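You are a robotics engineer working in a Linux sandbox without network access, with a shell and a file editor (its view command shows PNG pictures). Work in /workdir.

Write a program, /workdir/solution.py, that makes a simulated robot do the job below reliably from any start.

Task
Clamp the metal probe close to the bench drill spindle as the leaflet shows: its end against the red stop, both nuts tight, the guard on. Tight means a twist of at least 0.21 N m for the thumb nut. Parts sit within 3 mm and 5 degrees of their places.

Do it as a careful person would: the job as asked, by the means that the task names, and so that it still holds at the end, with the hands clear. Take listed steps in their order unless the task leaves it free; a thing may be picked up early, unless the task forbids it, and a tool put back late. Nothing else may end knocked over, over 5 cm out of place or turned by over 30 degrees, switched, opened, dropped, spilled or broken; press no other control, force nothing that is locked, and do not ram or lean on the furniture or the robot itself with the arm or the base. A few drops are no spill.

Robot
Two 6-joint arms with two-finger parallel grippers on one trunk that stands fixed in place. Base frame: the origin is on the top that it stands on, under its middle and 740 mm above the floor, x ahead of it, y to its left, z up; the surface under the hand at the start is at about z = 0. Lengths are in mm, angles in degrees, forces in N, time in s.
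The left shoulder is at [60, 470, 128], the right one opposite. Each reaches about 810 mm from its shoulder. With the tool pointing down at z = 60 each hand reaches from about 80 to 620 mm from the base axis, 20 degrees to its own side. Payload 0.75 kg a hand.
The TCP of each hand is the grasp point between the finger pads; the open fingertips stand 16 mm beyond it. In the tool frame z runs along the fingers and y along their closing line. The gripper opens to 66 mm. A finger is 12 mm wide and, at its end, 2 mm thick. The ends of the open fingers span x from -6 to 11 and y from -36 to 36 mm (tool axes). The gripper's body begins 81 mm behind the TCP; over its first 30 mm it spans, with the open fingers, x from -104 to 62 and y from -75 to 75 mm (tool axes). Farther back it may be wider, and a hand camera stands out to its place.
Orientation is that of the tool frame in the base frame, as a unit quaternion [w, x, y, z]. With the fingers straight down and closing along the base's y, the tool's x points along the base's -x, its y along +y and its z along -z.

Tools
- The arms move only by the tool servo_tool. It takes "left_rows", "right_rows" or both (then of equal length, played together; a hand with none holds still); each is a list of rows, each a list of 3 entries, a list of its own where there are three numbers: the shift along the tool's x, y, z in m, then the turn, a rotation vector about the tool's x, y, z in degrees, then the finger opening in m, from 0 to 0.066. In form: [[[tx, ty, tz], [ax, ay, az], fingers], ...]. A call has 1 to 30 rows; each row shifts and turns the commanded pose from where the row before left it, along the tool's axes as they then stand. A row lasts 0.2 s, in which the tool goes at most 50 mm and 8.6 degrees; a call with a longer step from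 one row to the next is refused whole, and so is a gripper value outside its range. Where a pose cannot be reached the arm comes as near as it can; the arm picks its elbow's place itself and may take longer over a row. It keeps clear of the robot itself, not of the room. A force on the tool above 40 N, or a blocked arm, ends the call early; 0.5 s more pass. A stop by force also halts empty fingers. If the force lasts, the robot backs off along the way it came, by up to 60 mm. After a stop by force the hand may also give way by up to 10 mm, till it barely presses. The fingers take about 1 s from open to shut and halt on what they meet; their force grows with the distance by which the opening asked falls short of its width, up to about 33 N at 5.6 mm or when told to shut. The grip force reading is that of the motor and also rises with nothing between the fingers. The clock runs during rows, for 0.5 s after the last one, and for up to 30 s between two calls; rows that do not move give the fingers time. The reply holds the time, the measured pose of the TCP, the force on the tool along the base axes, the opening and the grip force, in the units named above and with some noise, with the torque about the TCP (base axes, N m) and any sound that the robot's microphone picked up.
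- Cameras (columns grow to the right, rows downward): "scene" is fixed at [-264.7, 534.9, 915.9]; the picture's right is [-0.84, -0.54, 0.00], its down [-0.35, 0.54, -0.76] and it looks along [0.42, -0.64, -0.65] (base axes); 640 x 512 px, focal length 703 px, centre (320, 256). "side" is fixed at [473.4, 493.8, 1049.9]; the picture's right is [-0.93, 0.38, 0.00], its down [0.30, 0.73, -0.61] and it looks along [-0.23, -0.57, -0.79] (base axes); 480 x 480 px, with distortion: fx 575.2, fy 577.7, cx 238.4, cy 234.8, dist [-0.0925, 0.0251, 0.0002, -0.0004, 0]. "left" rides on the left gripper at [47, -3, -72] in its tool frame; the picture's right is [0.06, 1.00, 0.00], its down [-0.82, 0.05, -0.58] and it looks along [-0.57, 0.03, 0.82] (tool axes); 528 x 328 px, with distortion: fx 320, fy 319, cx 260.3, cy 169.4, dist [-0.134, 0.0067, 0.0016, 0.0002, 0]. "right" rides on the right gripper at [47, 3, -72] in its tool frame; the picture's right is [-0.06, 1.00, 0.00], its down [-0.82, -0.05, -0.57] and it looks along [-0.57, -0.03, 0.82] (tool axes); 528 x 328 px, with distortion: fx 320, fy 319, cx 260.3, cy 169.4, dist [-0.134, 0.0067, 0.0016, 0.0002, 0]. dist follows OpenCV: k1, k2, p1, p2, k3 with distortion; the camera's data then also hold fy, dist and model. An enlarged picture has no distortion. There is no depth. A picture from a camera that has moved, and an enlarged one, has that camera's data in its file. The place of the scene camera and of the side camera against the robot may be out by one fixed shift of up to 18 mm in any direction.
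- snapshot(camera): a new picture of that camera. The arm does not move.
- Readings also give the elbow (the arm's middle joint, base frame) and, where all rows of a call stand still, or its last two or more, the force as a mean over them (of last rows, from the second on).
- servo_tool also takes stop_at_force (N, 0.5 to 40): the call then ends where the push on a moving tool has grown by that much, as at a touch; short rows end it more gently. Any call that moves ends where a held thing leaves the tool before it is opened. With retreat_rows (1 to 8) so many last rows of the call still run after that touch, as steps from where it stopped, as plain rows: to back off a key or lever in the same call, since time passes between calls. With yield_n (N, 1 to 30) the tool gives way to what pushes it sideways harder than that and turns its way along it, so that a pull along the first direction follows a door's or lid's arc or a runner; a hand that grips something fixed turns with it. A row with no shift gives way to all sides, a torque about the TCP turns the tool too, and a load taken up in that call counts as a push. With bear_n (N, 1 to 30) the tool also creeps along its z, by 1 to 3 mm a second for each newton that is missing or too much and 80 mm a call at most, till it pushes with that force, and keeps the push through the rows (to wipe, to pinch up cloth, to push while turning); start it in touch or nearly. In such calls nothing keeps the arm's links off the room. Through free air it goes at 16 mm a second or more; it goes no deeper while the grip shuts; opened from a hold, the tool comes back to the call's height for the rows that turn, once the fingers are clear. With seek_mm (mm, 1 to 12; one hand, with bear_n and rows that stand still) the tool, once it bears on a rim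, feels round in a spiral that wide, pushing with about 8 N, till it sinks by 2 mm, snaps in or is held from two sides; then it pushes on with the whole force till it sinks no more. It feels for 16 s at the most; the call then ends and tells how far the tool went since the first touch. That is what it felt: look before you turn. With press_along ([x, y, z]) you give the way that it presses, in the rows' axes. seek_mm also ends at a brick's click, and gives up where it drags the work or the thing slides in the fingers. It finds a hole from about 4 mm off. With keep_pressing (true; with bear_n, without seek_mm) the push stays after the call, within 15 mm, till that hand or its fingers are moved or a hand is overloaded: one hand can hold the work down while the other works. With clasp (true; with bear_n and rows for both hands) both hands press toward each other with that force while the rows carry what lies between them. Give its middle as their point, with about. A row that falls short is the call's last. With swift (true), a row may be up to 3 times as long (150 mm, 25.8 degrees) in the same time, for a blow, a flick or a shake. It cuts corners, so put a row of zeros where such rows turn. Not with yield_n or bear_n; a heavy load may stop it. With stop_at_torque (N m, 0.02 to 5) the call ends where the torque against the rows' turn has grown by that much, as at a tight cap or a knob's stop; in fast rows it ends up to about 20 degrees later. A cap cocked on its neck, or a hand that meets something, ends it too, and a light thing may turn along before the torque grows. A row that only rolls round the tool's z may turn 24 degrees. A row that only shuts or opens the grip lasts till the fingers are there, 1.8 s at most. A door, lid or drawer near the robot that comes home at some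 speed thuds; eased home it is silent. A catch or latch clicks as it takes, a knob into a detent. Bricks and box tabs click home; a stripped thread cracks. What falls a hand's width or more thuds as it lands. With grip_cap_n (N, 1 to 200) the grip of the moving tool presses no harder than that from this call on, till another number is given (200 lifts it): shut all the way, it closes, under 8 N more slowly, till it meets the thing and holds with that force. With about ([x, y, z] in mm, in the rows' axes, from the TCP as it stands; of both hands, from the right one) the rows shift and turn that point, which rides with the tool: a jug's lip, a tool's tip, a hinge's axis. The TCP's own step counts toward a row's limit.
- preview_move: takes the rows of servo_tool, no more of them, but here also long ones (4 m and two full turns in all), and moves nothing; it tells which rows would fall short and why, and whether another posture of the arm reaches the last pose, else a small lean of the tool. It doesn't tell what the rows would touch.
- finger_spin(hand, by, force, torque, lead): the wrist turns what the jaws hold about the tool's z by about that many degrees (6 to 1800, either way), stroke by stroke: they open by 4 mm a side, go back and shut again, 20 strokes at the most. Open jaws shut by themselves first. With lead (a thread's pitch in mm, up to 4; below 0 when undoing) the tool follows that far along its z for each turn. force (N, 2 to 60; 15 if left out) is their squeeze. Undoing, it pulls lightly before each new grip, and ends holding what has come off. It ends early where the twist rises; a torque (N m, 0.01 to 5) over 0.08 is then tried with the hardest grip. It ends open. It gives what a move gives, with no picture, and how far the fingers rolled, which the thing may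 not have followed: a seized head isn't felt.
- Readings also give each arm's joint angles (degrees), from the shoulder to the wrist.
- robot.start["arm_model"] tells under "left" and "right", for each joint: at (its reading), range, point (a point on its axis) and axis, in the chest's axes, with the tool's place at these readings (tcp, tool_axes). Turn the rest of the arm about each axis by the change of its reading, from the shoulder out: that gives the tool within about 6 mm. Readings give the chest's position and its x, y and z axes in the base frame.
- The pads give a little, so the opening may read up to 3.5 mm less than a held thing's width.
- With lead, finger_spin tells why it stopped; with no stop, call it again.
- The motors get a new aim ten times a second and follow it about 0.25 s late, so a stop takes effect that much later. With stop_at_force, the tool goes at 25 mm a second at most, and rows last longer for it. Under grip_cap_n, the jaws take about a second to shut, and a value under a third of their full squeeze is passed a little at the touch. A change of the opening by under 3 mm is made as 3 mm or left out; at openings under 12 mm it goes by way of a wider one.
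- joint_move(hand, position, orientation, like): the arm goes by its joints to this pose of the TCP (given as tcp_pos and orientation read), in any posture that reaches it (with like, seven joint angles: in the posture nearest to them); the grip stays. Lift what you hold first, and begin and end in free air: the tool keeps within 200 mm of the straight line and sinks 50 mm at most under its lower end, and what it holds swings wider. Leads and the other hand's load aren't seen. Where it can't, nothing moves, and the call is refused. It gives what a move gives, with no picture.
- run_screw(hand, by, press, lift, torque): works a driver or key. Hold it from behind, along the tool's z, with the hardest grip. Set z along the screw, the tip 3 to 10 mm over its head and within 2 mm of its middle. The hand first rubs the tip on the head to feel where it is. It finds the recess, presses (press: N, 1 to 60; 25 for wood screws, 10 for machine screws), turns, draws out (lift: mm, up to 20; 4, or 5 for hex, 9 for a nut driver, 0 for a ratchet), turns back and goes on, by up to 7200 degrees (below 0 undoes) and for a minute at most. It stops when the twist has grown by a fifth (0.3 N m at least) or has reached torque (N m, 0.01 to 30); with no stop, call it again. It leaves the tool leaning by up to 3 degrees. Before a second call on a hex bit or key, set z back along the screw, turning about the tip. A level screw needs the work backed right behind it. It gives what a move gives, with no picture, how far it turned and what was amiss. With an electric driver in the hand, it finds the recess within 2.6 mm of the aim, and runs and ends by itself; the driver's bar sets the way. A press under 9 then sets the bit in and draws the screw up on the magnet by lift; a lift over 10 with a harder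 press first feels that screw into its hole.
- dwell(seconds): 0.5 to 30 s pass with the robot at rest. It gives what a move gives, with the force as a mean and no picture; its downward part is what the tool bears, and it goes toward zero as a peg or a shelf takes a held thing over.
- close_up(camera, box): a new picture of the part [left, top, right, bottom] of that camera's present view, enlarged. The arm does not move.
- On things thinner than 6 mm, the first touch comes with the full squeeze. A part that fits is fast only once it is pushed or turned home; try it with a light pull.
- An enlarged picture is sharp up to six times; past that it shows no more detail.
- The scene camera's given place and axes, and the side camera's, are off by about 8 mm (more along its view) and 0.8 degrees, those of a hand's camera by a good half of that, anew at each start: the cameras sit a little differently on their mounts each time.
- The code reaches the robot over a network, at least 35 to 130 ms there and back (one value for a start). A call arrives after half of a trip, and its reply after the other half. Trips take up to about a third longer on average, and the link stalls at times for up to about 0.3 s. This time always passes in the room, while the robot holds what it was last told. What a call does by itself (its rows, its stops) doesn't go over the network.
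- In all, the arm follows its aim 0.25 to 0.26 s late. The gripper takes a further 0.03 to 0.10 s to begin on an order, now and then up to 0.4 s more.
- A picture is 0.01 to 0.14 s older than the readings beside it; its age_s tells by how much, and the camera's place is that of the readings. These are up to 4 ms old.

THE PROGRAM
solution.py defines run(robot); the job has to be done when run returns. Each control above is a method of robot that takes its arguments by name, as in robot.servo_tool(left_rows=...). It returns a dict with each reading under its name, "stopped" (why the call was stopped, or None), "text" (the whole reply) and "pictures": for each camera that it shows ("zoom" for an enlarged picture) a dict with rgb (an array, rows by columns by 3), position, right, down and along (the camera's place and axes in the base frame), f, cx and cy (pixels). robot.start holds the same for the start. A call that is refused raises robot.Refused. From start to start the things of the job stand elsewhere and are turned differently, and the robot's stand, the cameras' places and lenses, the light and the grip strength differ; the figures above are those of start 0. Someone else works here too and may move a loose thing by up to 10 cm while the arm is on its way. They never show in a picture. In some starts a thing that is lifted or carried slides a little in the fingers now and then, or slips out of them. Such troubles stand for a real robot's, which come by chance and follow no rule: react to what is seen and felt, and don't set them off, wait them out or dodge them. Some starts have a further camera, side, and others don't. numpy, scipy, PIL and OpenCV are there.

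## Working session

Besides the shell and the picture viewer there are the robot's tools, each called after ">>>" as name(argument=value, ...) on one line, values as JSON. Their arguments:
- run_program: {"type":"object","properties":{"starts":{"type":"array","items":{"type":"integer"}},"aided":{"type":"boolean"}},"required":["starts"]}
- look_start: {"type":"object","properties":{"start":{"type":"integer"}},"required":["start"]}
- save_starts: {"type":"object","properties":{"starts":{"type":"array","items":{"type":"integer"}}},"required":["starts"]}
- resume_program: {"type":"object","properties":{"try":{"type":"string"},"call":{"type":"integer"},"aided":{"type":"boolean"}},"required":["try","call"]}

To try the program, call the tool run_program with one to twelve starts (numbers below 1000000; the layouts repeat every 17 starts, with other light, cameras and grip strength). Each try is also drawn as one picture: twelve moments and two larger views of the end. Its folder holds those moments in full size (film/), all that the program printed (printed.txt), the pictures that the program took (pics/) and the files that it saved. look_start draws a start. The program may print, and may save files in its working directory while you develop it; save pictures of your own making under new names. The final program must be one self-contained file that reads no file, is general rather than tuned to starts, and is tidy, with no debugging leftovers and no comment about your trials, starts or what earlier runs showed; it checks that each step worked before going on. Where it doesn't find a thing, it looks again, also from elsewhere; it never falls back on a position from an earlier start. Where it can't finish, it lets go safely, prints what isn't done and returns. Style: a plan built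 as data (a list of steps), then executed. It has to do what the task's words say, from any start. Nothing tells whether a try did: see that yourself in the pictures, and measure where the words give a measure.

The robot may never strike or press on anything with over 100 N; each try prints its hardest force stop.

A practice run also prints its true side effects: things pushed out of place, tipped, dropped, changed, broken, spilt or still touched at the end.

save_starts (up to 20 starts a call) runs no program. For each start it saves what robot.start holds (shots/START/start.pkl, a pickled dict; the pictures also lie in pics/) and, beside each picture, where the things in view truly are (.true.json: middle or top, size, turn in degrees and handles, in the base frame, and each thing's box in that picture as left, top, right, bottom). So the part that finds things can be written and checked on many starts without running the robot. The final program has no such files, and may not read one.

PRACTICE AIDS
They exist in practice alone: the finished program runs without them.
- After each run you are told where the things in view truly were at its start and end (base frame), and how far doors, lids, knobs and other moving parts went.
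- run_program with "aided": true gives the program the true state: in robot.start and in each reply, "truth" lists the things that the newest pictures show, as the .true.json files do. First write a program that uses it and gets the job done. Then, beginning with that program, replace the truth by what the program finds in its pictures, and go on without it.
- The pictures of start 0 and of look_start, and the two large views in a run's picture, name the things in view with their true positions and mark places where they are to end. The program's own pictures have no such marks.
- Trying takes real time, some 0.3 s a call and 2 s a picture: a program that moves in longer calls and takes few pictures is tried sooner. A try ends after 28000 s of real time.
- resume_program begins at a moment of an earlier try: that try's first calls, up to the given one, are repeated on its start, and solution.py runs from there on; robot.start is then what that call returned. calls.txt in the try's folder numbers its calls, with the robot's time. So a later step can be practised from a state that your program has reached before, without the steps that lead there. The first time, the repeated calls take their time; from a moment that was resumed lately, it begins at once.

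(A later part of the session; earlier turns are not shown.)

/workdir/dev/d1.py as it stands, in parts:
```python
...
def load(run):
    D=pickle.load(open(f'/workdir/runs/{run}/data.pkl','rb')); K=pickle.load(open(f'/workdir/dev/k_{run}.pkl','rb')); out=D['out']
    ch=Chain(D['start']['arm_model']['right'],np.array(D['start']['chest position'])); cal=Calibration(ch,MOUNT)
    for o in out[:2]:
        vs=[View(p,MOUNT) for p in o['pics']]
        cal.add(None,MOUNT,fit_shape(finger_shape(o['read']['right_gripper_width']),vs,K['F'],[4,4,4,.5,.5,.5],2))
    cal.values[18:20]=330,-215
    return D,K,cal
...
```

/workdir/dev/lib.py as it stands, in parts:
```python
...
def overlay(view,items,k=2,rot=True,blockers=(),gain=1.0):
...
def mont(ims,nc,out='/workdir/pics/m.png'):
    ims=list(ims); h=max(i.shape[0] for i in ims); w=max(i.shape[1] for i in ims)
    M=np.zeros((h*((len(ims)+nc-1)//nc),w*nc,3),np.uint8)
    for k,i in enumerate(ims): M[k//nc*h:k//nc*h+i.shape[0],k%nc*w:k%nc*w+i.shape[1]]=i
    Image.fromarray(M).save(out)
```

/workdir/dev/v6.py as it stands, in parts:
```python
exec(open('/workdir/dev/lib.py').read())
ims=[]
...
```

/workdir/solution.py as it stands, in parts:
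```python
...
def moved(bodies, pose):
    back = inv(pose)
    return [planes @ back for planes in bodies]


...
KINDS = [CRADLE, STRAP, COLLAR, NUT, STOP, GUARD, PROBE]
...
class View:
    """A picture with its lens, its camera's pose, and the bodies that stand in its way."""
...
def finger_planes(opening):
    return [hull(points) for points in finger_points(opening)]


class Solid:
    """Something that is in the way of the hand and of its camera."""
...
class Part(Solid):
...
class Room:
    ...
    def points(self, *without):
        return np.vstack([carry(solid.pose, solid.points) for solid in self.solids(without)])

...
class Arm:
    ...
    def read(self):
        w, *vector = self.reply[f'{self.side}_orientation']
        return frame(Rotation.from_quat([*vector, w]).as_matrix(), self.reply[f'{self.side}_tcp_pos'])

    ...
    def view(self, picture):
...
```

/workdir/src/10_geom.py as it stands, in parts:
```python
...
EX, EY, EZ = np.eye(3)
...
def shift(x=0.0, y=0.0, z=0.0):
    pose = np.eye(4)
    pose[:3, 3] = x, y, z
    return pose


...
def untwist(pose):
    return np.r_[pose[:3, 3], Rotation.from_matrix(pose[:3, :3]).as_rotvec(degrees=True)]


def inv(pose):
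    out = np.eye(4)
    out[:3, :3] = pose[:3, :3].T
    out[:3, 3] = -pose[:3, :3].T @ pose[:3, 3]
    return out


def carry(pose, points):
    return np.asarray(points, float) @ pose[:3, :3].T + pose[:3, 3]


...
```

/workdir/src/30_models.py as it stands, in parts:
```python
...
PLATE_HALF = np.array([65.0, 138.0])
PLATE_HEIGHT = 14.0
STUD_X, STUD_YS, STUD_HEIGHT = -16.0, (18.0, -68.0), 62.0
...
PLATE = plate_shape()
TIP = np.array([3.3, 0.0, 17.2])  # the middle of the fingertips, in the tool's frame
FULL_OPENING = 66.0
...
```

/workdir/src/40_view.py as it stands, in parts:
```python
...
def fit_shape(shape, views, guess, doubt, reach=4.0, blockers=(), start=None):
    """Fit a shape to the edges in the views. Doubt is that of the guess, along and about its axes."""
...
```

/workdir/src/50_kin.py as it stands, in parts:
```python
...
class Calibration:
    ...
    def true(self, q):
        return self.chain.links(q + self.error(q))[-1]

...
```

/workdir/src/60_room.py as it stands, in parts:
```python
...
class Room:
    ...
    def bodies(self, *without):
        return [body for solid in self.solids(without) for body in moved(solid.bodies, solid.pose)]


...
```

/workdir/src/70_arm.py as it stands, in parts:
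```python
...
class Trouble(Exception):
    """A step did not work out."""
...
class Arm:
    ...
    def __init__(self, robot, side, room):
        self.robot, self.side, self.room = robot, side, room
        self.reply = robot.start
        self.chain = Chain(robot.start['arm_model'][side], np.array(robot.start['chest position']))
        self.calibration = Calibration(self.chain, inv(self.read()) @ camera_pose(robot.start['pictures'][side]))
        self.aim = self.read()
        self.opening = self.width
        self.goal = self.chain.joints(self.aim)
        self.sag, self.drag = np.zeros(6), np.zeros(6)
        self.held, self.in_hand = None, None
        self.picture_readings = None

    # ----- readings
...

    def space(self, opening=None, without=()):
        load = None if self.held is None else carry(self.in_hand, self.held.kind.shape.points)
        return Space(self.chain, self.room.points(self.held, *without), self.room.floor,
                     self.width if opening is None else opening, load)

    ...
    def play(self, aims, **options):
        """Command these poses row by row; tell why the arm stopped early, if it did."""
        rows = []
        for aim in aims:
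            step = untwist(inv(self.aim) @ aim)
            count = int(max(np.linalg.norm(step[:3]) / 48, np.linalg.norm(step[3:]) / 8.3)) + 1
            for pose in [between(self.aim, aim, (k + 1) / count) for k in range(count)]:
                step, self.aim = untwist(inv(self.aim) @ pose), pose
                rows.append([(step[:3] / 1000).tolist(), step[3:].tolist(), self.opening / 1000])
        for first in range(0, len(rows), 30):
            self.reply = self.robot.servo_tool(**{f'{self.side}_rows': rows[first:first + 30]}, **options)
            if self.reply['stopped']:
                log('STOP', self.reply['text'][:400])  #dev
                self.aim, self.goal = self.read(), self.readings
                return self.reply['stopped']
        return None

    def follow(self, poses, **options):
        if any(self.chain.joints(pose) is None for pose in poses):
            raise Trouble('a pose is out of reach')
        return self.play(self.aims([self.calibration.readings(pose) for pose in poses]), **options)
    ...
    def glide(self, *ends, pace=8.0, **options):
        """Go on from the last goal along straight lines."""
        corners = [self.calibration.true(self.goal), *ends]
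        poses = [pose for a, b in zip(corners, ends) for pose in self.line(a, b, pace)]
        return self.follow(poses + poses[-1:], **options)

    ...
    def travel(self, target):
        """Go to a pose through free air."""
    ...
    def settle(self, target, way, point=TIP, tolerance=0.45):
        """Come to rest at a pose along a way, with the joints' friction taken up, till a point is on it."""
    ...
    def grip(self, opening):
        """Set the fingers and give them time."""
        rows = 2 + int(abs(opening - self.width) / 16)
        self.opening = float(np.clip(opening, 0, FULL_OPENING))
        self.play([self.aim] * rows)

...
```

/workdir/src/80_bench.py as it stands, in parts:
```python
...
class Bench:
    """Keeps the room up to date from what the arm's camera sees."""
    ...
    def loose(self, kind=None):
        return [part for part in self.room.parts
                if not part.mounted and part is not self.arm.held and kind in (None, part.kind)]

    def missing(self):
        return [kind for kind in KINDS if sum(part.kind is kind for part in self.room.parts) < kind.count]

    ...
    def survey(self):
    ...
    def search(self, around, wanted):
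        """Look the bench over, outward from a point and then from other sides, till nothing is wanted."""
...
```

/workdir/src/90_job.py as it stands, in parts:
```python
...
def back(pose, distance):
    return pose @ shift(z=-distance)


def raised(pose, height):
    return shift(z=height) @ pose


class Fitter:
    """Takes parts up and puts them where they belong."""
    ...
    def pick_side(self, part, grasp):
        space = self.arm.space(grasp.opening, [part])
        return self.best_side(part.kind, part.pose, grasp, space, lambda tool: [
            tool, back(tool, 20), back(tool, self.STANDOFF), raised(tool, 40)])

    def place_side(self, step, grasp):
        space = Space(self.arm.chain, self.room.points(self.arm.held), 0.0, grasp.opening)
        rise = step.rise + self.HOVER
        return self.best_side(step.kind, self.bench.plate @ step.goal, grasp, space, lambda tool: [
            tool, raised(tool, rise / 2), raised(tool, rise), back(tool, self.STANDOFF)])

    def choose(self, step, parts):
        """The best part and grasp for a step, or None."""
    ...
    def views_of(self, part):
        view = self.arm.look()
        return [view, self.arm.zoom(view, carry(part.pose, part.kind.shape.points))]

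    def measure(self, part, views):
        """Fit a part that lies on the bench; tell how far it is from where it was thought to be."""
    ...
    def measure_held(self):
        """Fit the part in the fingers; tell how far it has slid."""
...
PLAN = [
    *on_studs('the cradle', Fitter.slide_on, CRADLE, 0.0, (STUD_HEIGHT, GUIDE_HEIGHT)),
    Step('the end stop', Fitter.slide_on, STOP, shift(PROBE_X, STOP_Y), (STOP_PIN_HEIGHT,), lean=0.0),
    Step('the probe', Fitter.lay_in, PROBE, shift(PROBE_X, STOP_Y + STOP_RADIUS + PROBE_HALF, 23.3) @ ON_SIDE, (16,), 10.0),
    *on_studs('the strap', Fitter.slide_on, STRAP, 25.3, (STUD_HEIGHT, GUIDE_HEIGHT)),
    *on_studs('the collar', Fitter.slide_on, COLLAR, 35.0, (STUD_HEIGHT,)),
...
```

```bash
cd /workdir && cat src/80_bench.py src/90_job.py; cat dev/hooks.py dev/mk.sh dev/lib.py
```

```text
# --------------------------------------------------------------------------- getting to know the bench

LEAFLET = [np.array([(x, y, z) for y in (-330, 300) for x, z in ((0, 0), (135, TALLEST), (150, TALLEST), (15, 0))])]
ARM_FOOT = [cylinder(0, 0, 104, 0, 9), cylinder(0, 0, 66, 0, 80), cylinder(0, 0, 50, 80, 170)]
MAST = [cylinder(0, 0, 50, 0, 500)]
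PROBE_REST = [corners((-22, -26, z - 8), (22, 2, z + 8)) for z in (-55, 55)] + [corners((-22, -26, -70), (22, -20, 70))]
NEIGHBOURS = [corners((375, 100, 0), (430, 280, 130))]


class Bench:
    """Keeps the room up to date from what the arm's camera sees."""

    CLUTTER = 130.0  # the height to keep above while the parts are not yet known

    def __init__(self, robot):
        self.room = Room()
        self.arm = Arm(robot, 'right', self.room)
        self.room.fixed['foot'] = Solid.of(ARM_FOOT, shift(*self.arm.chain.shoulder[:2]))
        self.room.fixed['mast'] = Solid.of(MAST, step=14)

    @property
    def plate(self):
        return self.room.fixed['plate'].pose

    def loose(self, kind=None):
        return [part for part in self.room.parts
                if not part.mounted and part is not self.arm.held and kind in (None, part.kind)]

    def missing(self):
        return [kind for kind in KINDS if sum(part.kind is kind for part in self.room.parts) < kind.count]

    # ----- calibration

    def sight_fingers(self):
        """Learn how the camera sits on the hand."""
        arm, calibration = self.arm, self.arm.calibration
        for opening in (25, FULL_OPENING):
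            arm.grip(opening)
            arm.play([arm.aim] * 2)
            shape = finger_shape(arm.width)
            views = [arm.look()]
            views.append(arm.zoom(views[0], carry(arm.pose, shape.edges[:, :3]), 30))
            views = [View(view.picture, calibration.mount) for view in views]
            starts = [shift(*calibration.mount[:3, :3] @ v) for v in itertools.product((-3, 3), (-3, 3), (-8, 0, 8))]
            fit = max((fit_shape(shape, views, np.eye(4), [8, 8, 8, 0.5, 0.5, 0.5], 4, start=start)
                       for start in [np.eye(4), *starts]), key=lambda fit: fit.support)
            log('fingers', untwist(fit.pose), round(fit.score, 2))  #dev
            if fit.score > 0.6:
                calibration.add(None, calibration.mount, fit)
                calibration.solve(2)

    def sight_plate(self, view, afresh=False):
        """Calibrate the arm further by the plate, if the view shows enough of it."""
        calibration = self.arm.calibration
        if afresh:
            fit = find_plate(view)
        else:
            early = len(calibration.sights) < 7
            doubt, reach = ([10, 10, 10, 3, 3, 3], 8) if early else ([2, 2, 2, 0.7, 0.7, 0.7], 2)
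            blockers = self.room.bodies(self.room.fixed['plate'])
            fit = fit_shape(PLATE, [view], self.plate, doubt, reach, blockers)
            log('  plate', untwist(inv(self.plate) @ fit.pose), round(fit.score, 2), round(fit.support))  #dev
        if fit.score < 0.52 or fit.support < 100:
            return False
        if 'plate' not in self.room.fixed:
            calibration.values[18:] = *fit.pose[:2, 3], heading(fit.pose)
            bodies = [cylinder(*body) for body in DRILL + PINS] + [corners((*-PLATE_HALF, -PLATE_HEIGHT), (*PLATE_HALF, 0))]
            self.room.fixed['plate'] = Solid.of(bodies, step=6)
        calibration.add(self.arm.picture_readings, view.pose, fit)
        calibration.solve(3 if len(calibration.sights) < 7 else 1)
        self.room.fixed['plate'].pose = calibration.plate
        return True

    def look_at(self, point, distance, bearing=None, leans=(0, 15, 30)):
        """A view of a point, or None where the arm cannot get one."""
        pose = self.arm.viewpoint(np.asarray(point, float), distance, bearing, leans)
        if pose is None:
            return None
        self.arm.travel(pose)
        return self.arm.look()

    def find_plate(self):
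        ahead = self.arm.chain.shoulder * [1, 1, 0]
        for leans, bearing, reach in itertools.product(((0, 15), (15, 30)), (35, 60, 10, -20), (400, 300, 500)):
            view = self.look_at(ahead + reach * turn(z=bearing)[:3, 0], 450, bearing, leans)
            if view is not None and self.sight_plate(view, afresh=True):
                return
        raise Trouble("the drill's plate is nowhere to be seen")

    def survey(self):
        self.sight_fingers()
        self.find_plate()
        behind = carry(self.plate, corners((*-PLATE_HALF, 0), (*PLATE_HALF, 0)))[:, 0].max()
        self.room.fixed['leaflet'] = Solid.of(LEAFLET, shift(behind, self.plate[1, 3] - 70), 14)
        self.room.floor = self.CLUTTER
        seen = []
        for bearing, lean in ((20, 0), (-10, -25), (-40, 0), (60, -30), (90, 0), (110, 30), (150, 15), (170, 35)):
            view = self.look_at(carry(self.plate, (-5, -20, 0)), 250, heading(self.plate) + bearing, (lean, lean / 2))
            if view is not None:
                self.sight_plate(view) or self.sight_plate(view, afresh=True)
                seen.append((view, self.arm.picture_readings))
        if len(self.arm.calibration.sights) < 6:
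            raise Trouble('the plate shows too poorly to calibrate the arm')
        log('calibration', self.arm.calibration.values)  #dev
        for view, readings in seen:
            view.pose = self.arm.calibration.true(readings) @ self.arm.calibration.mount
        leaflet = find_leaflet([view for view, _ in seen], self.room.bodies(self.room.fixed['leaflet']), behind)
        if leaflet is not None:
            self.room.fixed['leaflet'].pose = leaflet
        log('leaflet', leaflet is not None and untwist(leaflet))  #dev
        self.room.fixed['neighbours'] = Solid.of(NEIGHBOURS)
        self.search(self.plate[:3, 3], self.missing)
        self.room.floor = 0.0

    # ----- parts

    def search(self, around, wanted):
        """Look the bench over, outward from a point and then from other sides, till nothing is wanted."""
        floor, self.room.floor = self.room.floor, max(self.room.floor, 60.0)
        grid = np.array([(x, y, 0.0) for x, y in itertools.product(*(np.arange(a + 50, b, 50) for a, b in BENCH.T))])
        grid = grid[np.argsort(np.linalg.norm(grid - around, axis=1))]
        fixed = self.room.bodies(*self.room.parts)
        grid = grid[[not hidden(point[None], point + 400 * EZ, fixed, 15.0)[0] for point in grid]]
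        for aside in (0, 70, -70):
            left = grid
            while len(left) and wanted():
                bearing = np.degrees(np.arctan2(*(left[0] - self.arm.chain.shoulder)[1::-1]))
                near = left[np.linalg.norm(left - left[0], axis=1) < 130].mean(axis=0)
                view = self.look_at(near, 320, bearing + aside, (15, 0, 30))
                left = left[1:]
                if view is not None:
                    self.sight_plate(view)
                    self.notice(view)
                    left = left[[not self.in_sight(view, corners(p - (30, 30, 0), p + 30), fixed) for p in left]]
        self.room.floor = floor

    @staticmethod
    def in_sight(view, points, blockers):
        return view.shows(points, blockers).all() and np.linalg.norm(points[0] - view.eye) < 480

    def notice(self, view):
        """Bring the loose parts up to date with a view."""
        loose = self.loose()
        kinds = [kind for kind in KINDS if kind in self.missing() or self.loose(kind)]
        found = find_parts(view, kinds, self.room.bodies(*loose, self.room.fixed.get('rest')))
        found = [Part(kind, pose, merit * min(1.2, (350 / np.linalg.norm(pose[:3, 3] - view.eye)) ** 0.5))
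                 for merit, kind, pose in found if merit > 0.7]
        log('  found', [(p.kind.name, p.middle.round().tolist(), round(tilt(p.pose)), round(p.merit, 2)) for p in found])  #dev
        for part in loose:
            points = carry(part.pose, part.kind.painted) + 0.5 * EZ
            if (self.in_sight(view, points, self.room.bodies(part, self.room.fixed.get('rest')))
                    and not any(new.kind is part.kind and self.overlap(new, part) for new in found)):
                log('  gone', part.kind.name, part.middle)  #dev
                self.room.parts.remove(part)
        for new in found:
            rivals = [part for part in self.loose() if self.overlap(new, part)]
            if all(new.merit > part.merit for part in rivals):
                same = [part for part in rivals if part.kind is new.kind][:1]
                self.room.parts = [part for part in self.room.parts if part in same or part not in rivals]
                if same:
                    same[0].pose, same[0].merit = new.pose, new.merit
                else:
                    self.room.parts.append(new)
        for probe in self.loose(PROBE):
            if probe.middle[2] > 20:
                self.room.fixed['rest'] = Solid.of(PROBE_REST, probe.pose, 5)

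    @staticmethod
    def overlap(a, b):
        reach = 60 if a.kind is b.kind is PROBE else 15
        return (np.linalg.norm((a.middle - b.middle)[:2]) < reach
                or gap(a.bodies, a.pose, carry(b.pose, b.points)) < -3)


# --------------------------------------------------------------------------- handling parts


class Grasp(NamedTuple):
    """A way to hold a part: the tool's pose in the part's frame."""
    tool: np.ndarray
    width: float
    lean: float

    @property
    def opening(self):
        return min(self.width + 14, FULL_OPENING)


def grasps(kind):
    """All ways to hold a kind; the lean is toward the side without the camera, from upright."""
    up = kind.rests[0][2, :3]
    for (point, closing, width), side, lean in itertools.product(kind.pinches, (1, -1), range(-50, 51, 5)):
        upright = frame(np.c_[np.cross(side * closing, up), side * closing, up], point)
        yield Grasp(upright @ turn(y=lean) @ DOWN @ shift(*-TIP), width, lean)


def back(pose, distance):
    return pose @ shift(z=-distance)


def raised(pose, height):
    return shift(z=height) @ pose


class Fitter:
    """Takes parts up and puts them where they belong."""

    STANDOFF = 55.0  # from where the hand looks at a part before it takes it
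    HOVER = 25.0  # how high over its pin a part arrives

    def __init__(self, bench):
        self.bench, self.arm, self.room = bench, bench.arm, bench.room

    # ----- choosing

    def best_side(self, kind, pose, grasp, space, poses_of):
        """The ease and the pose of the tool on the best side of a part that looks alike from several."""
        tools = [pose @ symmetry @ grasp.tool for symmetry in kind.symmetries]
        tools = sorted(tools, key=lambda tool: -self.arm.chain.slack(tool))
        best = (-np.inf, None)
        for tool in tools:
            best = max(best, (space.ease(poses_of(tool)), tool), key=lambda option: option[0])
            if best[0] >= 12:
                break
        return best

    def pick_side(self, part, grasp):
        space = self.arm.space(grasp.opening, [part])
        return self.best_side(part.kind, part.pose, grasp, space, lambda tool: [
            tool, back(tool, 20), back(tool, self.STANDOFF), raised(tool, 40)])

    def place_side(self, step, grasp):
        space = Space(self.arm.chain, self.room.points(self.arm.held), 0.0, grasp.opening)
        rise = step.rise + self.HOVER
        return self.best_side(step.kind, self.bench.plate @ step.goal, grasp, space, lambda tool: [
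            tool, raised(tool, rise / 2), raised(tool, rise), back(tool, self.STANDOFF)])

    def choose(self, step, parts):
        """The best part and grasp for a step, or None."""
        best = (-np.inf, None)
        for grasp in sorted(grasps(step.kind), key=lambda grasp: abs(grasp.lean - step.lean)):
            cost = abs(grasp.lean - step.lean) / 12
            ease = self.place_side(step, grasp)[0] if 12 - cost > best[0] else -1
            for part in parts if ease >= 0 else []:
                both = min(ease, self.pick_side(part, grasp)[0])
                if both >= 0 and both - cost > best[0]:
                    best = (both - cost, (part, grasp))
        log('choose', best[0], best[1] and (best[1][0].middle, best[1][1].lean))  #dev
        return best[1]

    # ----- measuring

    def views_of(self, part):
        view = self.arm.look()
        return [view, self.arm.zoom(view, carry(part.pose, part.kind.shape.points))]

    def measure(self, part, views):
        """Fit a part that lies on the bench; tell how far it is from where it was thought to be."""
        fit = best_fit(part.kind.shape, views, [part.pose], [4, 4, 0.7, 1, 1, 8], 2.5, self.room.bodies(part))
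        moved_by = np.linalg.norm(carry(fit.pose, part.kind.middle) - part.middle)
        log('  measure', untwist(fit.pose), round(fit.score, 2), round(moved_by, 1))  #dev
        if fit.score < 0.4:
            return np.inf
        part.pose = fit.pose
        return moved_by

    def measure_held(self):
        """Fit the part in the fingers; tell how far it has slid."""
        arm, part = self.arm, self.arm.held
        part.pose = arm.pose @ arm.in_hand
        views = self.views_of(part)
        tool = views[0].pose @ inv(arm.calibration.mount)
        for view in views:
            view.blockers = moved(finger_planes(round(arm.width + 2)), tool)
            view.pose = views[0].pose
        guess = tool @ arm.in_hand
        fit = fit_shape(part.kind.shape, views, guess, in_axes([2, 1, 2, 1.5, 3, 1.5], arm.in_hand), 2.0)
        change = untwist(inv(guess) @ fit.pose)
        log('  held', change, round(fit.score, 2), 'width', arm.width)  #dev
        if fit.score < 0.3:
            raise Trouble(f'the {part.kind.name} is not in the fingers as it should be')
        arm.in_hand, part.pose = inv(tool) @ fit.pose, fit.pose
        self.bench.sight_plate(views[0])
        return np.linalg.norm(change[:3]) + 0.3 * np.linalg.norm(change[3:])

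    # ----- picking

    def pick(self, part, grasp):
        arm = self.arm
        arm.grip(FULL_OPENING)
        arm.travel(back(self.pick_side(part, grasp)[1], self.STANDOFF))
        views = self.views_of(part)
        if self.measure(part, views) > 12:
            self.bench.notice(views[0])
            raise Trouble(f'the {part.kind.name} is not where it was')
        tool = min((part.pose @ s @ grasp.tool for s in part.kind.symmetries),
                   key=lambda tool: np.linalg.norm(untwist(inv(arm.pose) @ tool)[3:]))
        arm.opening = grasp.opening
        arm.glide(back(tool, 35))
        arm.settle(back(tool, 22), tool[:3, 2], tolerance=0.7)
        before = part.pose
        if self.measure(part, self.views_of(part)) > 3:
            arm.glide(back(tool, self.STANDOFF))
            raise Trouble(f'the {part.kind.name} has moved')
        tool = part.pose @ inv(before) @ tool
        arm.glide(tool, pace=4)
        log('  at grasp', untwist(inv(tool) @ arm.pose), carry(arm.pose, TIP))  #dev
        arm.grip(0)
        log('  gripped', arm.width, arm.reply['right_finger_force'], untwist(inv(tool) @ arm.pose))  #dev
        if abs(arm.width - grasp.width + 1.5) > 3:
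            arm.grip(grasp.opening)
            arm.glide(back(tool, self.STANDOFF))
            raise Trouble(f'the fingers missed the {part.kind.name}')
        arm.held, arm.in_hand = part, inv(arm.pose) @ part.pose
        arm.glide(raised(tool, 40), pace=6)
        self.measure_held()

    def release(self, grasp):
        arm = self.arm
        arm.held.pose, arm.held = arm.pose @ arm.in_hand, None
        arm.grip(grasp.opening)
        arm.glide(back(arm.calibration.true(arm.goal), self.STANDOFF))

    # ----- fitting

    def seat(self, step, tool):
        """The pose of the tool, near this one, that has the held part in its place."""
        goal = self.bench.plate @ step.goal
        options = [goal @ symmetry @ inv(self.arm.in_hand) for symmetry in step.kind.symmetries]
        return min(options, key=lambda option: np.linalg.norm(untwist(inv(tool) @ option)[3:]))

    def height(self, step):
        """How far the held part stands above its place."""
        return (self.arm.pose @ self.arm.in_hand)[2, 3] - (self.bench.plate @ step.goal)[2, 3]

    def line_up(self, step, grasp):
        """Bring the held part to rest just over its pin; give the tool's pose with the part in its place."""
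        arm = self.arm
        tool = self.seat(step, self.place_side(step, grasp)[1])
        arm.travel(raised(tool, step.rise + self.HOVER))
        self.measure_held()
        for _ in range(4):
            tool = self.seat(step, tool)
            arm.settle(raised(tool, step.rise + 4), -EZ, arm.in_hand[:3, 3])
            if self.measure_held() < 0.8:
                break
        return tool

    def slide_on(self, step, grasp):
        arm = self.arm
        tool = self.line_up(step, grasp)
        for depth in [*(entry - 8 for entry in step.entries), -4]:
            arm.glide(raised(tool, depth), pace=4)
            log('  down', depth, round(self.height(step), 1), untwist(inv(self.bench.plate @ step.goal) @ arm.pose @ arm.in_hand), arm.reply['right_ft_force'])  #dev
            if self.height(step) > max(depth, 0) + 4:
                raise Trouble(f'the {step.kind.name} does not go onto its pin')
        self.finish(step, grasp, tool)

    def lay_in(self, step, grasp):
        arm = self.arm
        tool = self.line_up(step, grasp)
        along = self.bench.plate[:3, 1]
        arm.glide(shift(*4 * along) @ raised(tool, step.rise), shift(*4 * along) @ raised(tool, 0.5), pace=3)
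        log('  down', untwist(inv(self.bench.plate @ step.goal) @ arm.pose @ arm.in_hand), arm.reply['right_ft_force'])  #dev
        arm.glide(shift(*-3 * along) @ raised(tool, 0), pace=2)
        log('  slid', untwist(inv(self.bench.plate @ step.goal) @ arm.pose @ arm.in_hand), arm.reply['right_ft_force'])  #dev
        self.finish(step, grasp, tool)

    def finish(self, step, grasp, tool):
        arm, part = self.arm, self.arm.held
        arm.glide(tool)
        self.release(grasp)
        arm.grip(FULL_OPENING)
        goal = self.bench.plate @ step.goal
        fit = fit_shape(part.kind.shape, self.views_of(part), part.pose, [2, 2, 2, 2, 2, 3], 2.0, self.room.bodies(part))
        log('  result', untwist(inv(goal) @ fit.pose), round(fit.score, 2))  #dev
        part.pose, part.mounted = goal, True

    def screw_on(self, step, grasp):
        raise Trouble('not yet')

    def do(self, step):
        choice = self.choose(step, self.bench.loose(step.kind))
        if choice is None:
            raise Trouble(f'there is no way to hold the {step.kind.name}')
        self.pick(*choice)
        step.action(self, step, choice[1])


# --------------------------------------------------------------------------- the job


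class Step(NamedTuple):
    title: str
    action: Callable
    kind: Kind
    goal: np.ndarray  # the part's pose on the plate
    entries: tuple  # the heights over its place at which the part meets its pins
    lean: float = 35.0  # the lean of the hand that shows the part best

    @property
    def rise(self):
        return self.entries[0]


def on_studs(title, action, kind, level, pins):
    return [Step(f'{title} {which}', action, kind, shift(STUD_X, y, level), tuple(top - level for top in pins))
            for which, y in zip(('by the drill', 'by the end stop'), STUD_YS)]


PLAN = [
    *on_studs('the cradle', Fitter.slide_on, CRADLE, 0.0, (STUD_HEIGHT, GUIDE_HEIGHT)),
    Step('the end stop', Fitter.slide_on, STOP, shift(PROBE_X, STOP_Y), (STOP_PIN_HEIGHT,), lean=0.0),
    Step('the probe', Fitter.lay_in, PROBE, shift(PROBE_X, STOP_Y + STOP_RADIUS + PROBE_HALF, 23.3) @ ON_SIDE, (16,), 10.0),
    *on_studs('the strap', Fitter.slide_on, STRAP, 25.3, (STUD_HEIGHT, GUIDE_HEIGHT)),
    *on_studs('the collar', Fitter.slide_on, COLLAR, 35.0, (STUD_HEIGHT,)),
    *on_studs('the thumb nut', Fitter.screw_on, NUT, 44.0, (STUD_HEIGHT,)),
    Step('the guard', Fitter.slide_on, GUARD, shift(GUARD_X, GUARD_Y), (GUARD_PIN_HEIGHT,), lean=45.0),
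]


def run(robot):
    bench = Bench(robot)
    DEV['robot'], DEV['bench'] = robot, bench  #dev
    fitter = Fitter(bench)
    try:
        bench.survey()
        for step in PLAN:
            log('=====', step.title, bench.arm.reply['clock'])  #dev
            fitter.do(step)
    except Trouble as trouble:
        print('Not done:', trouble)
    finally:  #dev
        save_dumps()  #dev
import pickle
np.set_printoptions(precision=2, suppress=True, linewidth=220)
DEV = {'dumps': [], 'last': ''}
def log(*a):
    DEV['last'] = ' '.join(str(x) for x in a)[:60]
    print(*a)
def dump(view, tool, arm):
    room = arm.room
    DEV['dumps'].append(dict(pic={k: v for k, v in view.picture.items()}, pose=view.pose, tool=tool, width=arm.width, tag=DEV['last'], clock=arm.reply['clock'],
        plate=arm.calibration.plate, held=arm.held and arm.held.kind.name, in_hand=arm.in_hand,
        parts=[(p.kind.name, p.pose, p.mounted, p is arm.held) for p in room.parts]))
    print('      #%d' % (len(DEV['dumps']) - 1), end=' ')
def save_dumps():
    pickle.dump(DEV['dumps'], open('dumps.pkl', 'wb'))
    print('\n' + ' ' * 3000)
#!/bin/bash
cd /workdir
if [ "$1" = final ]; then cat src/[0-9]*.py | grep -v '#dev$' > solution.py
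elif [ -z "$1" ]; then cat src/[0-9]*.py dev/hooks.py > solution.py
else cat src/[0-9]*.py dev/hooks.py "$@" > solution.py; fi
python3 -m py_compile solution.py && echo built $(wc -l < solution.py)
from scipy.optimize import least_squares
import glob,os,sys,pickle,json
_here='/workdir/dev'
for _f in sorted(glob.glob(_here+'/../src/[0-9]*.py')): exec(compile(open(_f).read(),_f,'exec'))
from PIL import Image
np.set_printoptions(precision=2, suppress=True, linewidth=200)
def campose(p): return frame(np.array([p['right'],p['down'],p['along']]).T,p['position'])
def toolpose(r,h='right'):
    q=r[h+'_orientation']; return frame(Rotation.from_quat([*q[1:],q[0]]).as_matrix(),r[h+'_tcp_pos'])
def overlay(view,items,k=2,rot=True,blockers=(),gain=1.0):
    im=cv2.resize(np.clip(255*(view.rgb/255)**(1/gain),0,255).astype(np.uint8),None,fx=k,fy=k,interpolation=cv2.INTER_CUBIC)
    for shape,pose in items:
        e=Edges(view,shape,pose,1.0,blockers)
        if not len(e.points): continue
        m,t=e.match(pose,0.3)
        for p,tt,w in zip(e.pixels,t,e.weight):
            c=(0,255,0) if tt>0.3*w else (255,0,255)
            cv2.circle(im,tuple(int(round(x*16)) for x in ((p+.5)*k-.5)),12,c,-1,cv2.LINE_AA,4)
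    return im[::-1,::-1] if rot else im
def mont(ims,nc,out='/workdir/pics/m.png'):
    ims=list(ims); h=max(i.shape[0] for i in ims); w=max(i.shape[1] for i in ims)
    M=np.zeros((h*((len(ims)+nc-1)//nc),w*nc,3),np.uint8)
    for k,i in enumerate(ims): M[k//nc*h:k//nc*h+i.shape[0],k%nc*w:k%nc*w+i.shape[1]]=i
    Image.fromarray(M).save(out)
```

View /workdir/runs/010_start1/film.png

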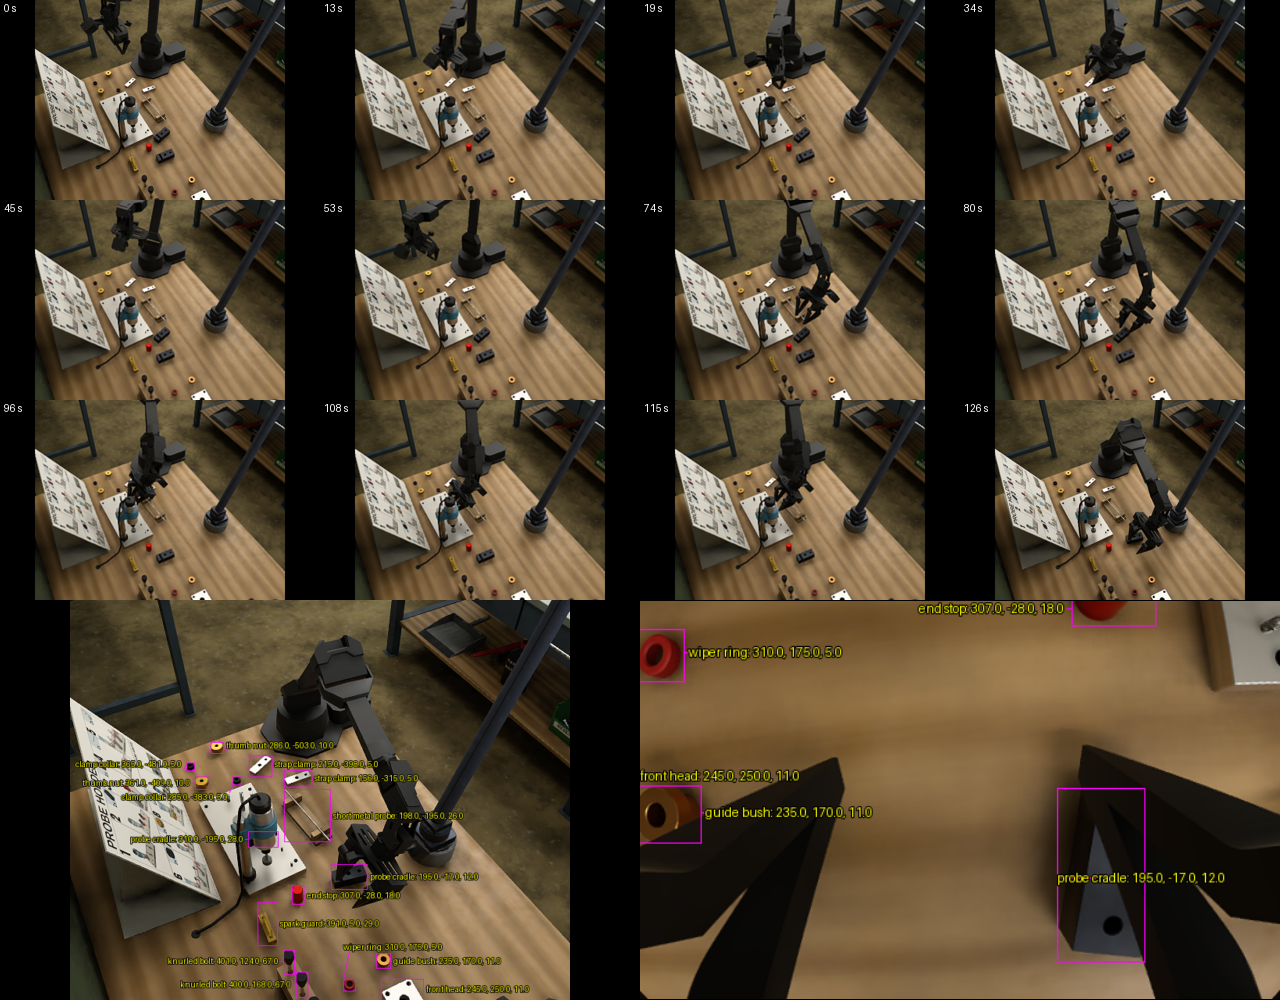

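```bash
cd /workdir && ls runs/010_start1 pics shots shots/1 shots/1/pics; cat shots/1/pics/*scene.true.json | python3 -c "
import json,sys
d=json.load(sys.stdin)
for t in (d if isinstance(d,list) else d.get('things',d)): print(t)
" | cut -c1-260
```

```text
pics:
m.png
m2.png
ov0.png
ov1.png
ov2.png

runs/010_start1:
calls.txt
dumps.pkl
film
film.png
pics
printed.txt
solution.py

shots:
0
1
10
11
12
13
14
15
16
2
3
4
5
6
7
8
9

shots/1:
pics
start.pkl

shots/1/pics:
000_left.json
000_left.png
000_left.true.json
000_right.json
000_right.png
000_right.true.json
000_scene.json
000_scene.png
000_scene.true.json
000_side.json
000_side.png
000_side.true.json
{'name': 'probe cradle', 'centre': [269.0, 36.0, 12.0], 'size': [28.0, 68.0, 24.0], 'yaw': -94.0, 'tilt': 0, 'foot_top_z': [0.0, 24.0], 'box': [309, 380, 358, 420]}
{'name': 'strap clamp', 'centre': [156.0, -315.0, 5.0], 'size': [20.0, 61.0, 12.0], 'yaw': -95.0, 'tilt': 2, 'foot_top_z': [-1.0, 12.0], 'box': [274, 218, 309, 239]}
{'name': 'clamp collar', 'centre': [285.0, -383.0, 5.0], 'size': [19.0, 19.0, 9.0], 'yaw': 84.0, 'tilt': 0, 'foot_top_z': [0.0, 9.0], 'box': [208, 226, 219, 236]}
{'name': 'probe cradle', 'centre': [232.0, -56.0, 12.0], 'size': [28.0, 68.0, 24.0], 'yaw': -75.0, 'tilt': 0, 'foot_top_z': [0.0, 24.0], 'box': [303, 325, 346, 368]}
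{'name': 'strap clamp', 'centre': [215.0, -398.0, 5.0], 'size': [20.0, 61.0, 12.0], 'yaw': -66.0, 'tilt': 2, 'foot_top_z': [-1.0, 12.0], 'box': [229, 199, 258, 226]}
{'name': 'clamp collar', 'centre': [365.0, -481.0, 5.0], 'size': [19.0, 19.0, 9.0], 'yaw': 105.0, 'tilt': 0, 'foot_top_z': [0.0, 9.0], 'box': [149, 208, 159, 218]}
{'name': 'end stop', 'centre': [307.0, -28.0, 18.0], 'size': [22.0, 22.0, 36.0], 'yaw': 114.0, 'tilt': 0, 'foot_top_z': [0.0, 36.0], 'box': [284, 365, 299, 389]}
{'name': 'spark guard', 'centre': [391.0, 5.0, 29.0], 'size': [62.0, 16.0, 58.0], 'yaw': -96.0, 'tilt': 0, 'foot_top_z': [0.0, 58.0], 'box': [240, 387, 265, 442]}
{'name': 'short metal probe', 'centre': [198.0, -195.0, 26.0], 'size': [180.0, 4.0, 4.0], 'yaw': -85.0, 'tilt': 0, 'foot_top_z': [24.0, 28.0], 'box': [274, 242, 333, 309]}
{'name': 'thumb nut', 'centre': [361.0, -409.0, 10.0], 'size': [30.0, 30.0, 19.0], 'yaw': 81.0, 'tilt': 0, 'foot_top_z': [0.0, 19.0], 'box': [160, 226, 178, 242]}
{'name': 'thumb nut', 'centre': [286.0, -503.0, 10.0], 'size': [30.0, 30.0, 19.0], 'yaw': 66.0, 'tilt': 0, 'foot_top_z': [0.0, 19.0], 'box': [180, 182, 196, 196]}
{'name': 'cylinder barrel', 'centre': [430.0, 485.0, 35.0], 'size': [38.0, 38.0, 70.0], 'yaw': -90.0, 'tilt': 0, 'foot_top_z': [0.0, 70.0]}
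{'name': 'rear head', 'centre': [237.0, 479.0, 12.0], 'size': [58.0, 73.0, 24.0], 'yaw': -85.0, 'tilt': 0, 'foot_top_z': [0.0, 24.0]}
{'name': 'knurled bolt', 'centre': [401.0, 257.0, 67.0], 'size': [18.0, 18.0, 122.0], 'yaw': 90.0, 'tilt': 1, 'foot_top_z': [6.0, 128.0]}
{'name': 'piston', 'centre': [420.0, 565.0, 56.0], 'size': [31.0, 31.0, 112.0], 'yaw': -90.0, 'tilt': 0, 'foot_top_z': [0.0, 112.0]}
{'name': 'leaflet', 'centre': [524.0, -312.0, 133.0], 'size': [420.0, 193.0, 265.0], 'yaw': -95.0, 'tilt': 0, 'foot_top_z': [0.0, 265.0], 'box': [0, 125, 194, 435]}
```

```bash
cd /workdir && cat runs/010_start1/calls.txt | head -12 && tail -3 runs/010_start1/calls.txt && python3 - <<'E'
import re
s=open('src/30_models.py').read()
s=s.replace("PLATE_HEIGHT = 14.0","PLATE_HEIGHT = 16.0")
open('src/30_models.py','w').write(s)
E
cat > dev/hooks.py <<'E'
import pickle, time, copy
np.set_printoptions(precision=2, suppress=True, linewidth=220)
DEV = {'dumps': [], 'last': '', 'states': {}, 'calls': 0, 'state': None, 'until': 99}
def log(*a):
    DEV['last'] = ' '.join(str(x) for x in a)[:60]
    print(*a)
class Counted:
    def __init__(self, robot):
        self._r = robot
        self.start = DEV['state']['start'] if DEV['state'] else robot.start
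        self.Refused = robot.Refused
    def __getattr__(self, name):
        f = getattr(self._r, name)
        def g(*a, **k):
            DEV['calls'] += 1
            return f(*a, **k)
        return g
def dump(view, tool, arm):
    room = arm.room
    pic = {k: v for k, v in view.picture.items()}
    pic['rgb'] = cv2.imencode('.jpg', np.asarray(pic['rgb'], np.uint8)[..., ::-1], [cv2.IMWRITE_JPEG_QUALITY, 97, cv2.IMWRITE_JPEG_SAMPLING_FACTOR, cv2.IMWRITE_JPEG_SAMPLING_FACTOR_444])[1]
    DEV['dumps'].append(dict(pic=pic, pose=view.pose, tool=tool, width=arm.width, tag=DEV['last'], clock=arm.reply['clock'],
        plate=arm.calibration.plate, held=arm.held and arm.held.kind.name, in_hand=arm.in_hand, mount=arm.calibration.mount,
        fixed={k: v.pose for k, v in room.fixed.items()},
        parts=[(p.kind.name, p.pose, p.mounted, p is arm.held) for p in room.parts]))
    print('      #%d' % (len(DEV['dumps']) - 1), end=' ')
def light(reply):
    out = {k: v for k, v in reply.items() if k != 'pictures'}
    out['pictures'] = {c: {k: v for k, v in p.items() if k != 'rgb'} for c, p in (reply.get('pictures') or {}).items()}
    return out
def save_state(bench, key):
    arm, room = bench.arm, bench.room
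    DEV['states'][key] = copy.deepcopy(dict(calls=DEV['calls'], start=light(bench.arm.robot.start), key=key,
        arm={k: getattr(arm, k) for k in ('aim', 'opening', 'goal', 'sag', 'drag', 'in_hand')}, reply=light(arm.reply),
        values=arm.calibration.values, sights=arm.calibration.sights, floor=room.floor,
        fixed={k: (v.points.astype(np.float32), v.bodies, v.pose) for k, v in room.fixed.items()},
        parts=[(KINDS.index(p.kind), p.pose, p.merit, p.mounted, p is arm.held) for p in room.parts]))
    print('\n===== state', key, 'call', DEV['calls'], 'clock', arm.reply['clock'])
def load_state(bench):
    s = DEV['state']
    if not s:
        return None
    arm, room = bench.arm, bench.room
    for k, v in s['arm'].items(): setattr(arm, k, v)
    arm.reply = s['reply']; DEV['calls'] = s['calls']
    arm.calibration.values, arm.calibration.sights, room.floor = s['values'], s['sights'], s['floor']
    room.fixed = {k: Solid(*v) for k, v in s['fixed'].items()}
    for k, pose, merit, mounted, held in s['parts']:
        p = Part(KINDS[k], pose, merit); p.mounted = mounted; room.parts.append(p)
        if held: arm.held = p
    return s['key']
def save_dumps():
    pickle.dump(DEV['dumps'], open('dumps.pkl', 'wb'))
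    pickle.dump(DEV['states'], open('states.pkl', 'wb'))
    print('\n' + ' ' * 3000)
_run = run
def run(robot):
    try:
        _run(Counted(robot))
    except Exception:
        import traceback; print(traceback.format_exc())
    finally:
        save_dumps()
E
cat > dev/resume.py <<'E'
"""usage: resume.py RUN KEY [UNTIL] [extra.py] -> builds solution.py that goes on from that state"""
import sys, pickle, base64, zlib, subprocess, glob
run = glob.glob('/workdir/runs/' + sys.argv[1] + '*')[0]
s = pickle.load(open(run + '/states.pkl', 'rb'))[int(sys.argv[2])]
open('/tmp/state.py', 'w').write("import base64, zlib\nDEV['state'] = pickle.loads(zlib.decompress(base64.b64decode(%r)))\nDEV['until'] = %s\n" % (base64.b64encode(zlib.compress(pickle.dumps(s))), sys.argv[3] if len(sys.argv) > 3 else 99))
subprocess.run(['/workdir/dev/mk.sh', '/tmp/state.py', *sys.argv[4:]])
print('try', run.split('/')[-1], 'call', s['calls'])
E
cat >> dev/lib.py <<'E'
def load(run):
    run=glob.glob('/workdir/runs/'+run+'*')[0]
    D=pickle.load(open(run+'/dumps.pkl','rb'))
    for d in D:
        if d['pic']['rgb'].ndim<3: d['pic']['rgb']=cv2.imdecode(d['pic']['rgb'],1)[...,::-1].copy()
    return D
KIND={k.name:k for k in KINDS}
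def viewof(d): return View(d['pic'],d['pose'],moved(finger_planes(round(d['width'])),d['tool']))
E
cat > dev/sh.py <<'E'
"""usage: sh.py RUN n n n ... (n: picture numbers; suffix r = raw) -> pics/m.png"""
exec(open('/workdir/dev/lib.py').read())
D=load(sys.argv[1]); ims=[]
for a in sys.argv[2:]:
    raw=a.endswith('r'); i=int(a.rstrip('r')); d=D[i]; v=viewof(d)
    nxt=D[min(i+(1 if 'dist' not in d['pic'] else 2),len(D)-1)]
    items=[] if raw else [(PLATE,d['plate'])]+[(KIND[n].shape,p) for n,p,m,h in d['parts']]
    k=min(1.0,700/v.size[0]) if v.size[0]>600 else 700/v.size[0]
    im=overlay(v,items,k=k,gain=1.3).copy()
    cv2.putText(im,'#%d'%i,(5,18),0,0.6,(255,255,0),2); ims.append(im)
mont(ims,2)
E
```

```text
1 2.1 s servo_tool
2 3.1 s servo_tool
3 3.2 s snapshot
4 3.3 s close_up
5 5.8 s servo_tool
6 6.9 s servo_tool
7 7.0 s snapshot
8 7.1 s close_up
9 10.0 s servo_tool
10 10.2 s snapshot
11 13.3 s servo_tool
12 13.4 s snapshot
73 125.2 s servo_tool
74 125.3 s snapshot
75 125.5 s close_up
```

```bash
cd /workdir && python3 - <<'E'
s=open('src/70_arm.py').read()
s=s.replace("""        self.held, self.in_hand = None, None
        self.picture_readings = None
""","""        self.held, self.in_hand, self.held_width = None, None, 0.0
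        self.picture_readings, self.picture_shift = None, np.zeros(3)
""")
s=s.replace("""    def space(self, opening=None, without=()):""","""    @property
    def slipped(self):
        return self.held is not None and self.width < self.held_width - 2

    def space(self, opening=None, without=()):""")
s=s.replace("""                self.aim, self.goal = self.read(), self.readings
                return self.reply['stopped']
        return None
""","""                self.aim, self.goal = self.read(), self.readings
            if self.slipped:
                raise Trouble(f'the {self.held.kind.name} slipped out of the fingers')
            if self.reply['stopped']:
                return self.reply['stopped']
        return None
""")
open('src/70_arm.py','w').write(s)

s=open('src/80_bench.py').read()
s=s.replace("""    @staticmethod
    def in_sight(""","""    def find_again(self, part):
        \"\"\"Look for a part that is no longer where it was.\"\"\"
        self.room.parts = [other for other in self.room.parts if other is not part]
        self.search(part.middle * [1, 1, 0], lambda: part.kind in self.missing())

    @staticmethod
    def in_sight(""")
open('src/80_bench.py','w').write(s)

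s=open('src/90_job.py').read()
a=s.index("    # ----- picking"); b=s.index("# --------------------------------------------------------------------------- the job")
s=s[:a]+'''    # ----- picking

    def pick(self, part, grasp):
        arm = self.arm
        arm.grip(FULL_OPENING)
        arm.travel(back(self.pick_side(part, grasp)[1], self.STANDOFF))
        if self.measure(part, self.views_of(part)) > 12:
            self.bench.find_again(part)
            raise Trouble(f'the {part.kind.name} is not where it was')
        tool = min((part.pose @ s @ grasp.tool for s in part.kind.symmetries),
                   key=lambda tool: np.linalg.norm(untwist(inv(arm.pose) @ tool)[3:]))
        arm.opening = grasp.opening
        arm.glide(back(tool, 35))
        arm.settle(back(tool, 22), tool[:3, 2], tolerance=0.7)
        before = part.pose
        if self.measure(part, self.views_of(part)) > 3:
            arm.glide(back(tool, self.STANDOFF))
            raise Trouble(f'the {part.kind.name} has moved')
        tool = part.pose @ inv(before) @ tool
        arm.glide(tool, pace=4)
        log('  at grasp', untwist(inv(tool) @ arm.pose), carry(arm.pose, TIP))  #dev
        arm.grip(0)
        log('  gripped', arm.width, arm.reply['right_finger_force'], untwist(inv(tool) @ arm.pose))  #dev
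        if abs(arm.width - grasp.width + 1) > 2.5:
            arm.grip(grasp.opening)
            arm.glide(back(tool, self.STANDOFF))
            raise Trouble(f'the fingers missed the {part.kind.name}')
        arm.held, arm.in_hand, arm.held_width, self.grasp = part, inv(arm.pose) @ part.pose, arm.width, grasp
        arm.glide(raised(tool, 40), pace=6)
        self.measure_held()

    def release(self):
        arm = self.arm
        arm.held.pose, arm.held = arm.pose @ arm.in_hand, None
        arm.grip(self.grasp.opening)
        arm.glide(back(arm.calibration.true(arm.goal), self.STANDOFF))

    def fetch(self, step):
        self.bench.search(self.bench.plate[:3, 3], lambda: not self.bench.loose(step.kind))
        choice = self.choose(step, self.bench.loose(step.kind))
        if choice is None:
            raise Trouble(f'there is no way to hold the {step.kind.name}')
        self.pick(*choice)

    # ----- fitting

    def seat(self, step, tool):
        """The pose of the tool, near this one, that has the held part in its place."""
        goal = self.bench.plate @ step.goal
        options = [goal @ symmetry @ inv(self.arm.in_hand) for symmetry in step.kind.symmetries]
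        return min(options, key=lambda option: np.linalg.norm(untwist(inv(tool) @ option)[3:]))

    def height(self, step):
        """How far the held part stands above its place."""
        return (self.arm.pose @ self.arm.in_hand)[2, 3] - (self.bench.plate @ step.goal)[2, 3]

    def line_up(self, step):
        """Bring the held part to rest just over its pin; give the tool's pose with the part in its place."""
        arm = self.arm
        tool = self.seat(step, self.place_side(step, self.grasp)[1])
        arm.travel(raised(tool, step.rise + self.HOVER))
        self.measure_held()
        for _ in range(4):
            tool = self.seat(step, tool)
            arm.settle(raised(tool, step.rise + 4), -EZ, arm.in_hand[:3, 3])
            if self.measure_held() < 0.8:
                break
        return tool

    def slide_on(self, step):
        arm = self.arm
        tool = self.line_up(step)
        for depth in [*(entry - 8 for entry in step.entries), -4]:
            arm.glide(raised(tool, depth), pace=4)
            log('  down', depth, round(self.height(step), 1), untwist(inv(self.bench.plate @ step.goal) @ arm.pose @ arm.in_hand), arm.reply['right_ft_force'])  #dev
            if self.height(step) > max(depth, 0) + 4:
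                arm.glide(raised(tool, step.rise + self.HOVER))
                raise Trouble(f'the {step.kind.name} does not go onto its pin')
        self.finish(step, tool)

    def lay_in(self, step):
        arm = self.arm
        tool = self.line_up(step)
        along = self.bench.plate[:3, 1]
        arm.glide(shift(*4 * along) @ raised(tool, step.rise), shift(*4 * along) @ raised(tool, 0.5), pace=3)
        log('  down', untwist(inv(self.bench.plate @ step.goal) @ arm.pose @ arm.in_hand), arm.reply['right_ft_force'])  #dev
        arm.glide(shift(*-3 * along) @ raised(tool, 0), pace=2)
        log('  slid', untwist(inv(self.bench.plate @ step.goal) @ arm.pose @ arm.in_hand), arm.reply['right_ft_force'])  #dev
        self.finish(step, tool)

    def finish(self, step, tool):
        arm, part = self.arm, self.arm.held
        arm.glide(tool)
        self.release()
        arm.grip(FULL_OPENING)
        goal = self.bench.plate @ step.goal
        fit = fit_shape(part.kind.shape, self.views_of(part), part.pose, [2, 2, 2, 2, 2, 3], 2.0, self.room.bodies(part))
        log('  result', untwist(inv(goal) @ fit.pose), round(fit.score, 2))  #dev
        part.pose, part.mounted = goal, True

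    def screw_on(self, step):
        raise Trouble('not yet')

    def do(self, step):
        """Carry a step out, and try again where it goes wrong."""
        for tries_left in reversed(range(self.TRIES)):
            try:
                if self.arm.slipped:
                    part, self.arm.held = self.arm.held, None
                    part.pose = self.arm.pose @ self.arm.in_hand
                    self.arm.grip(FULL_OPENING)
                    self.bench.find_again(part)
                if self.arm.held is None:
                    self.fetch(step)
                return step.action(self, step)
            except Trouble as trouble:
                log('TROUBLE', trouble)  #dev
                if not tries_left:
                    raise


'''+s[b:]
s=s.replace("""    HOVER = 25.0  # how high over its pin a part arrives
""","""    HOVER = 25.0  # how high over its pin a part arrives
    TRIES = 4
""")
s=s.replace("""bench, bench.arm, bench.room
""","""bench, bench.arm, bench.room
        self.grasp = None
""")
a=s.index("def run(robot):")
s=s[:a]+'''def run(robot):
    bench = Bench(robot)
    fitter = Fitter(bench)
    first = load_state(bench)  #dev
    try:
        if first is None:  #dev
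            bench.survey()  #dev
        for step in PLAN:
            number = [other is step for other in PLAN].index(True)  #dev
            if number < (first or 0): continue  #dev
            save_state(bench, number)  #dev
            if number >= DEV['until']: return  #dev
            log('=====', step.title)  #dev
            fitter.do(step)
    except Trouble as trouble:
        print('Not done:', trouble)
'''
open('src/90_job.py','w').write(s)
E
echo "DEV['until']=8" > /tmp/x.py; dev/mk.sh /tmp/x.py
```

```text
built 1650
```

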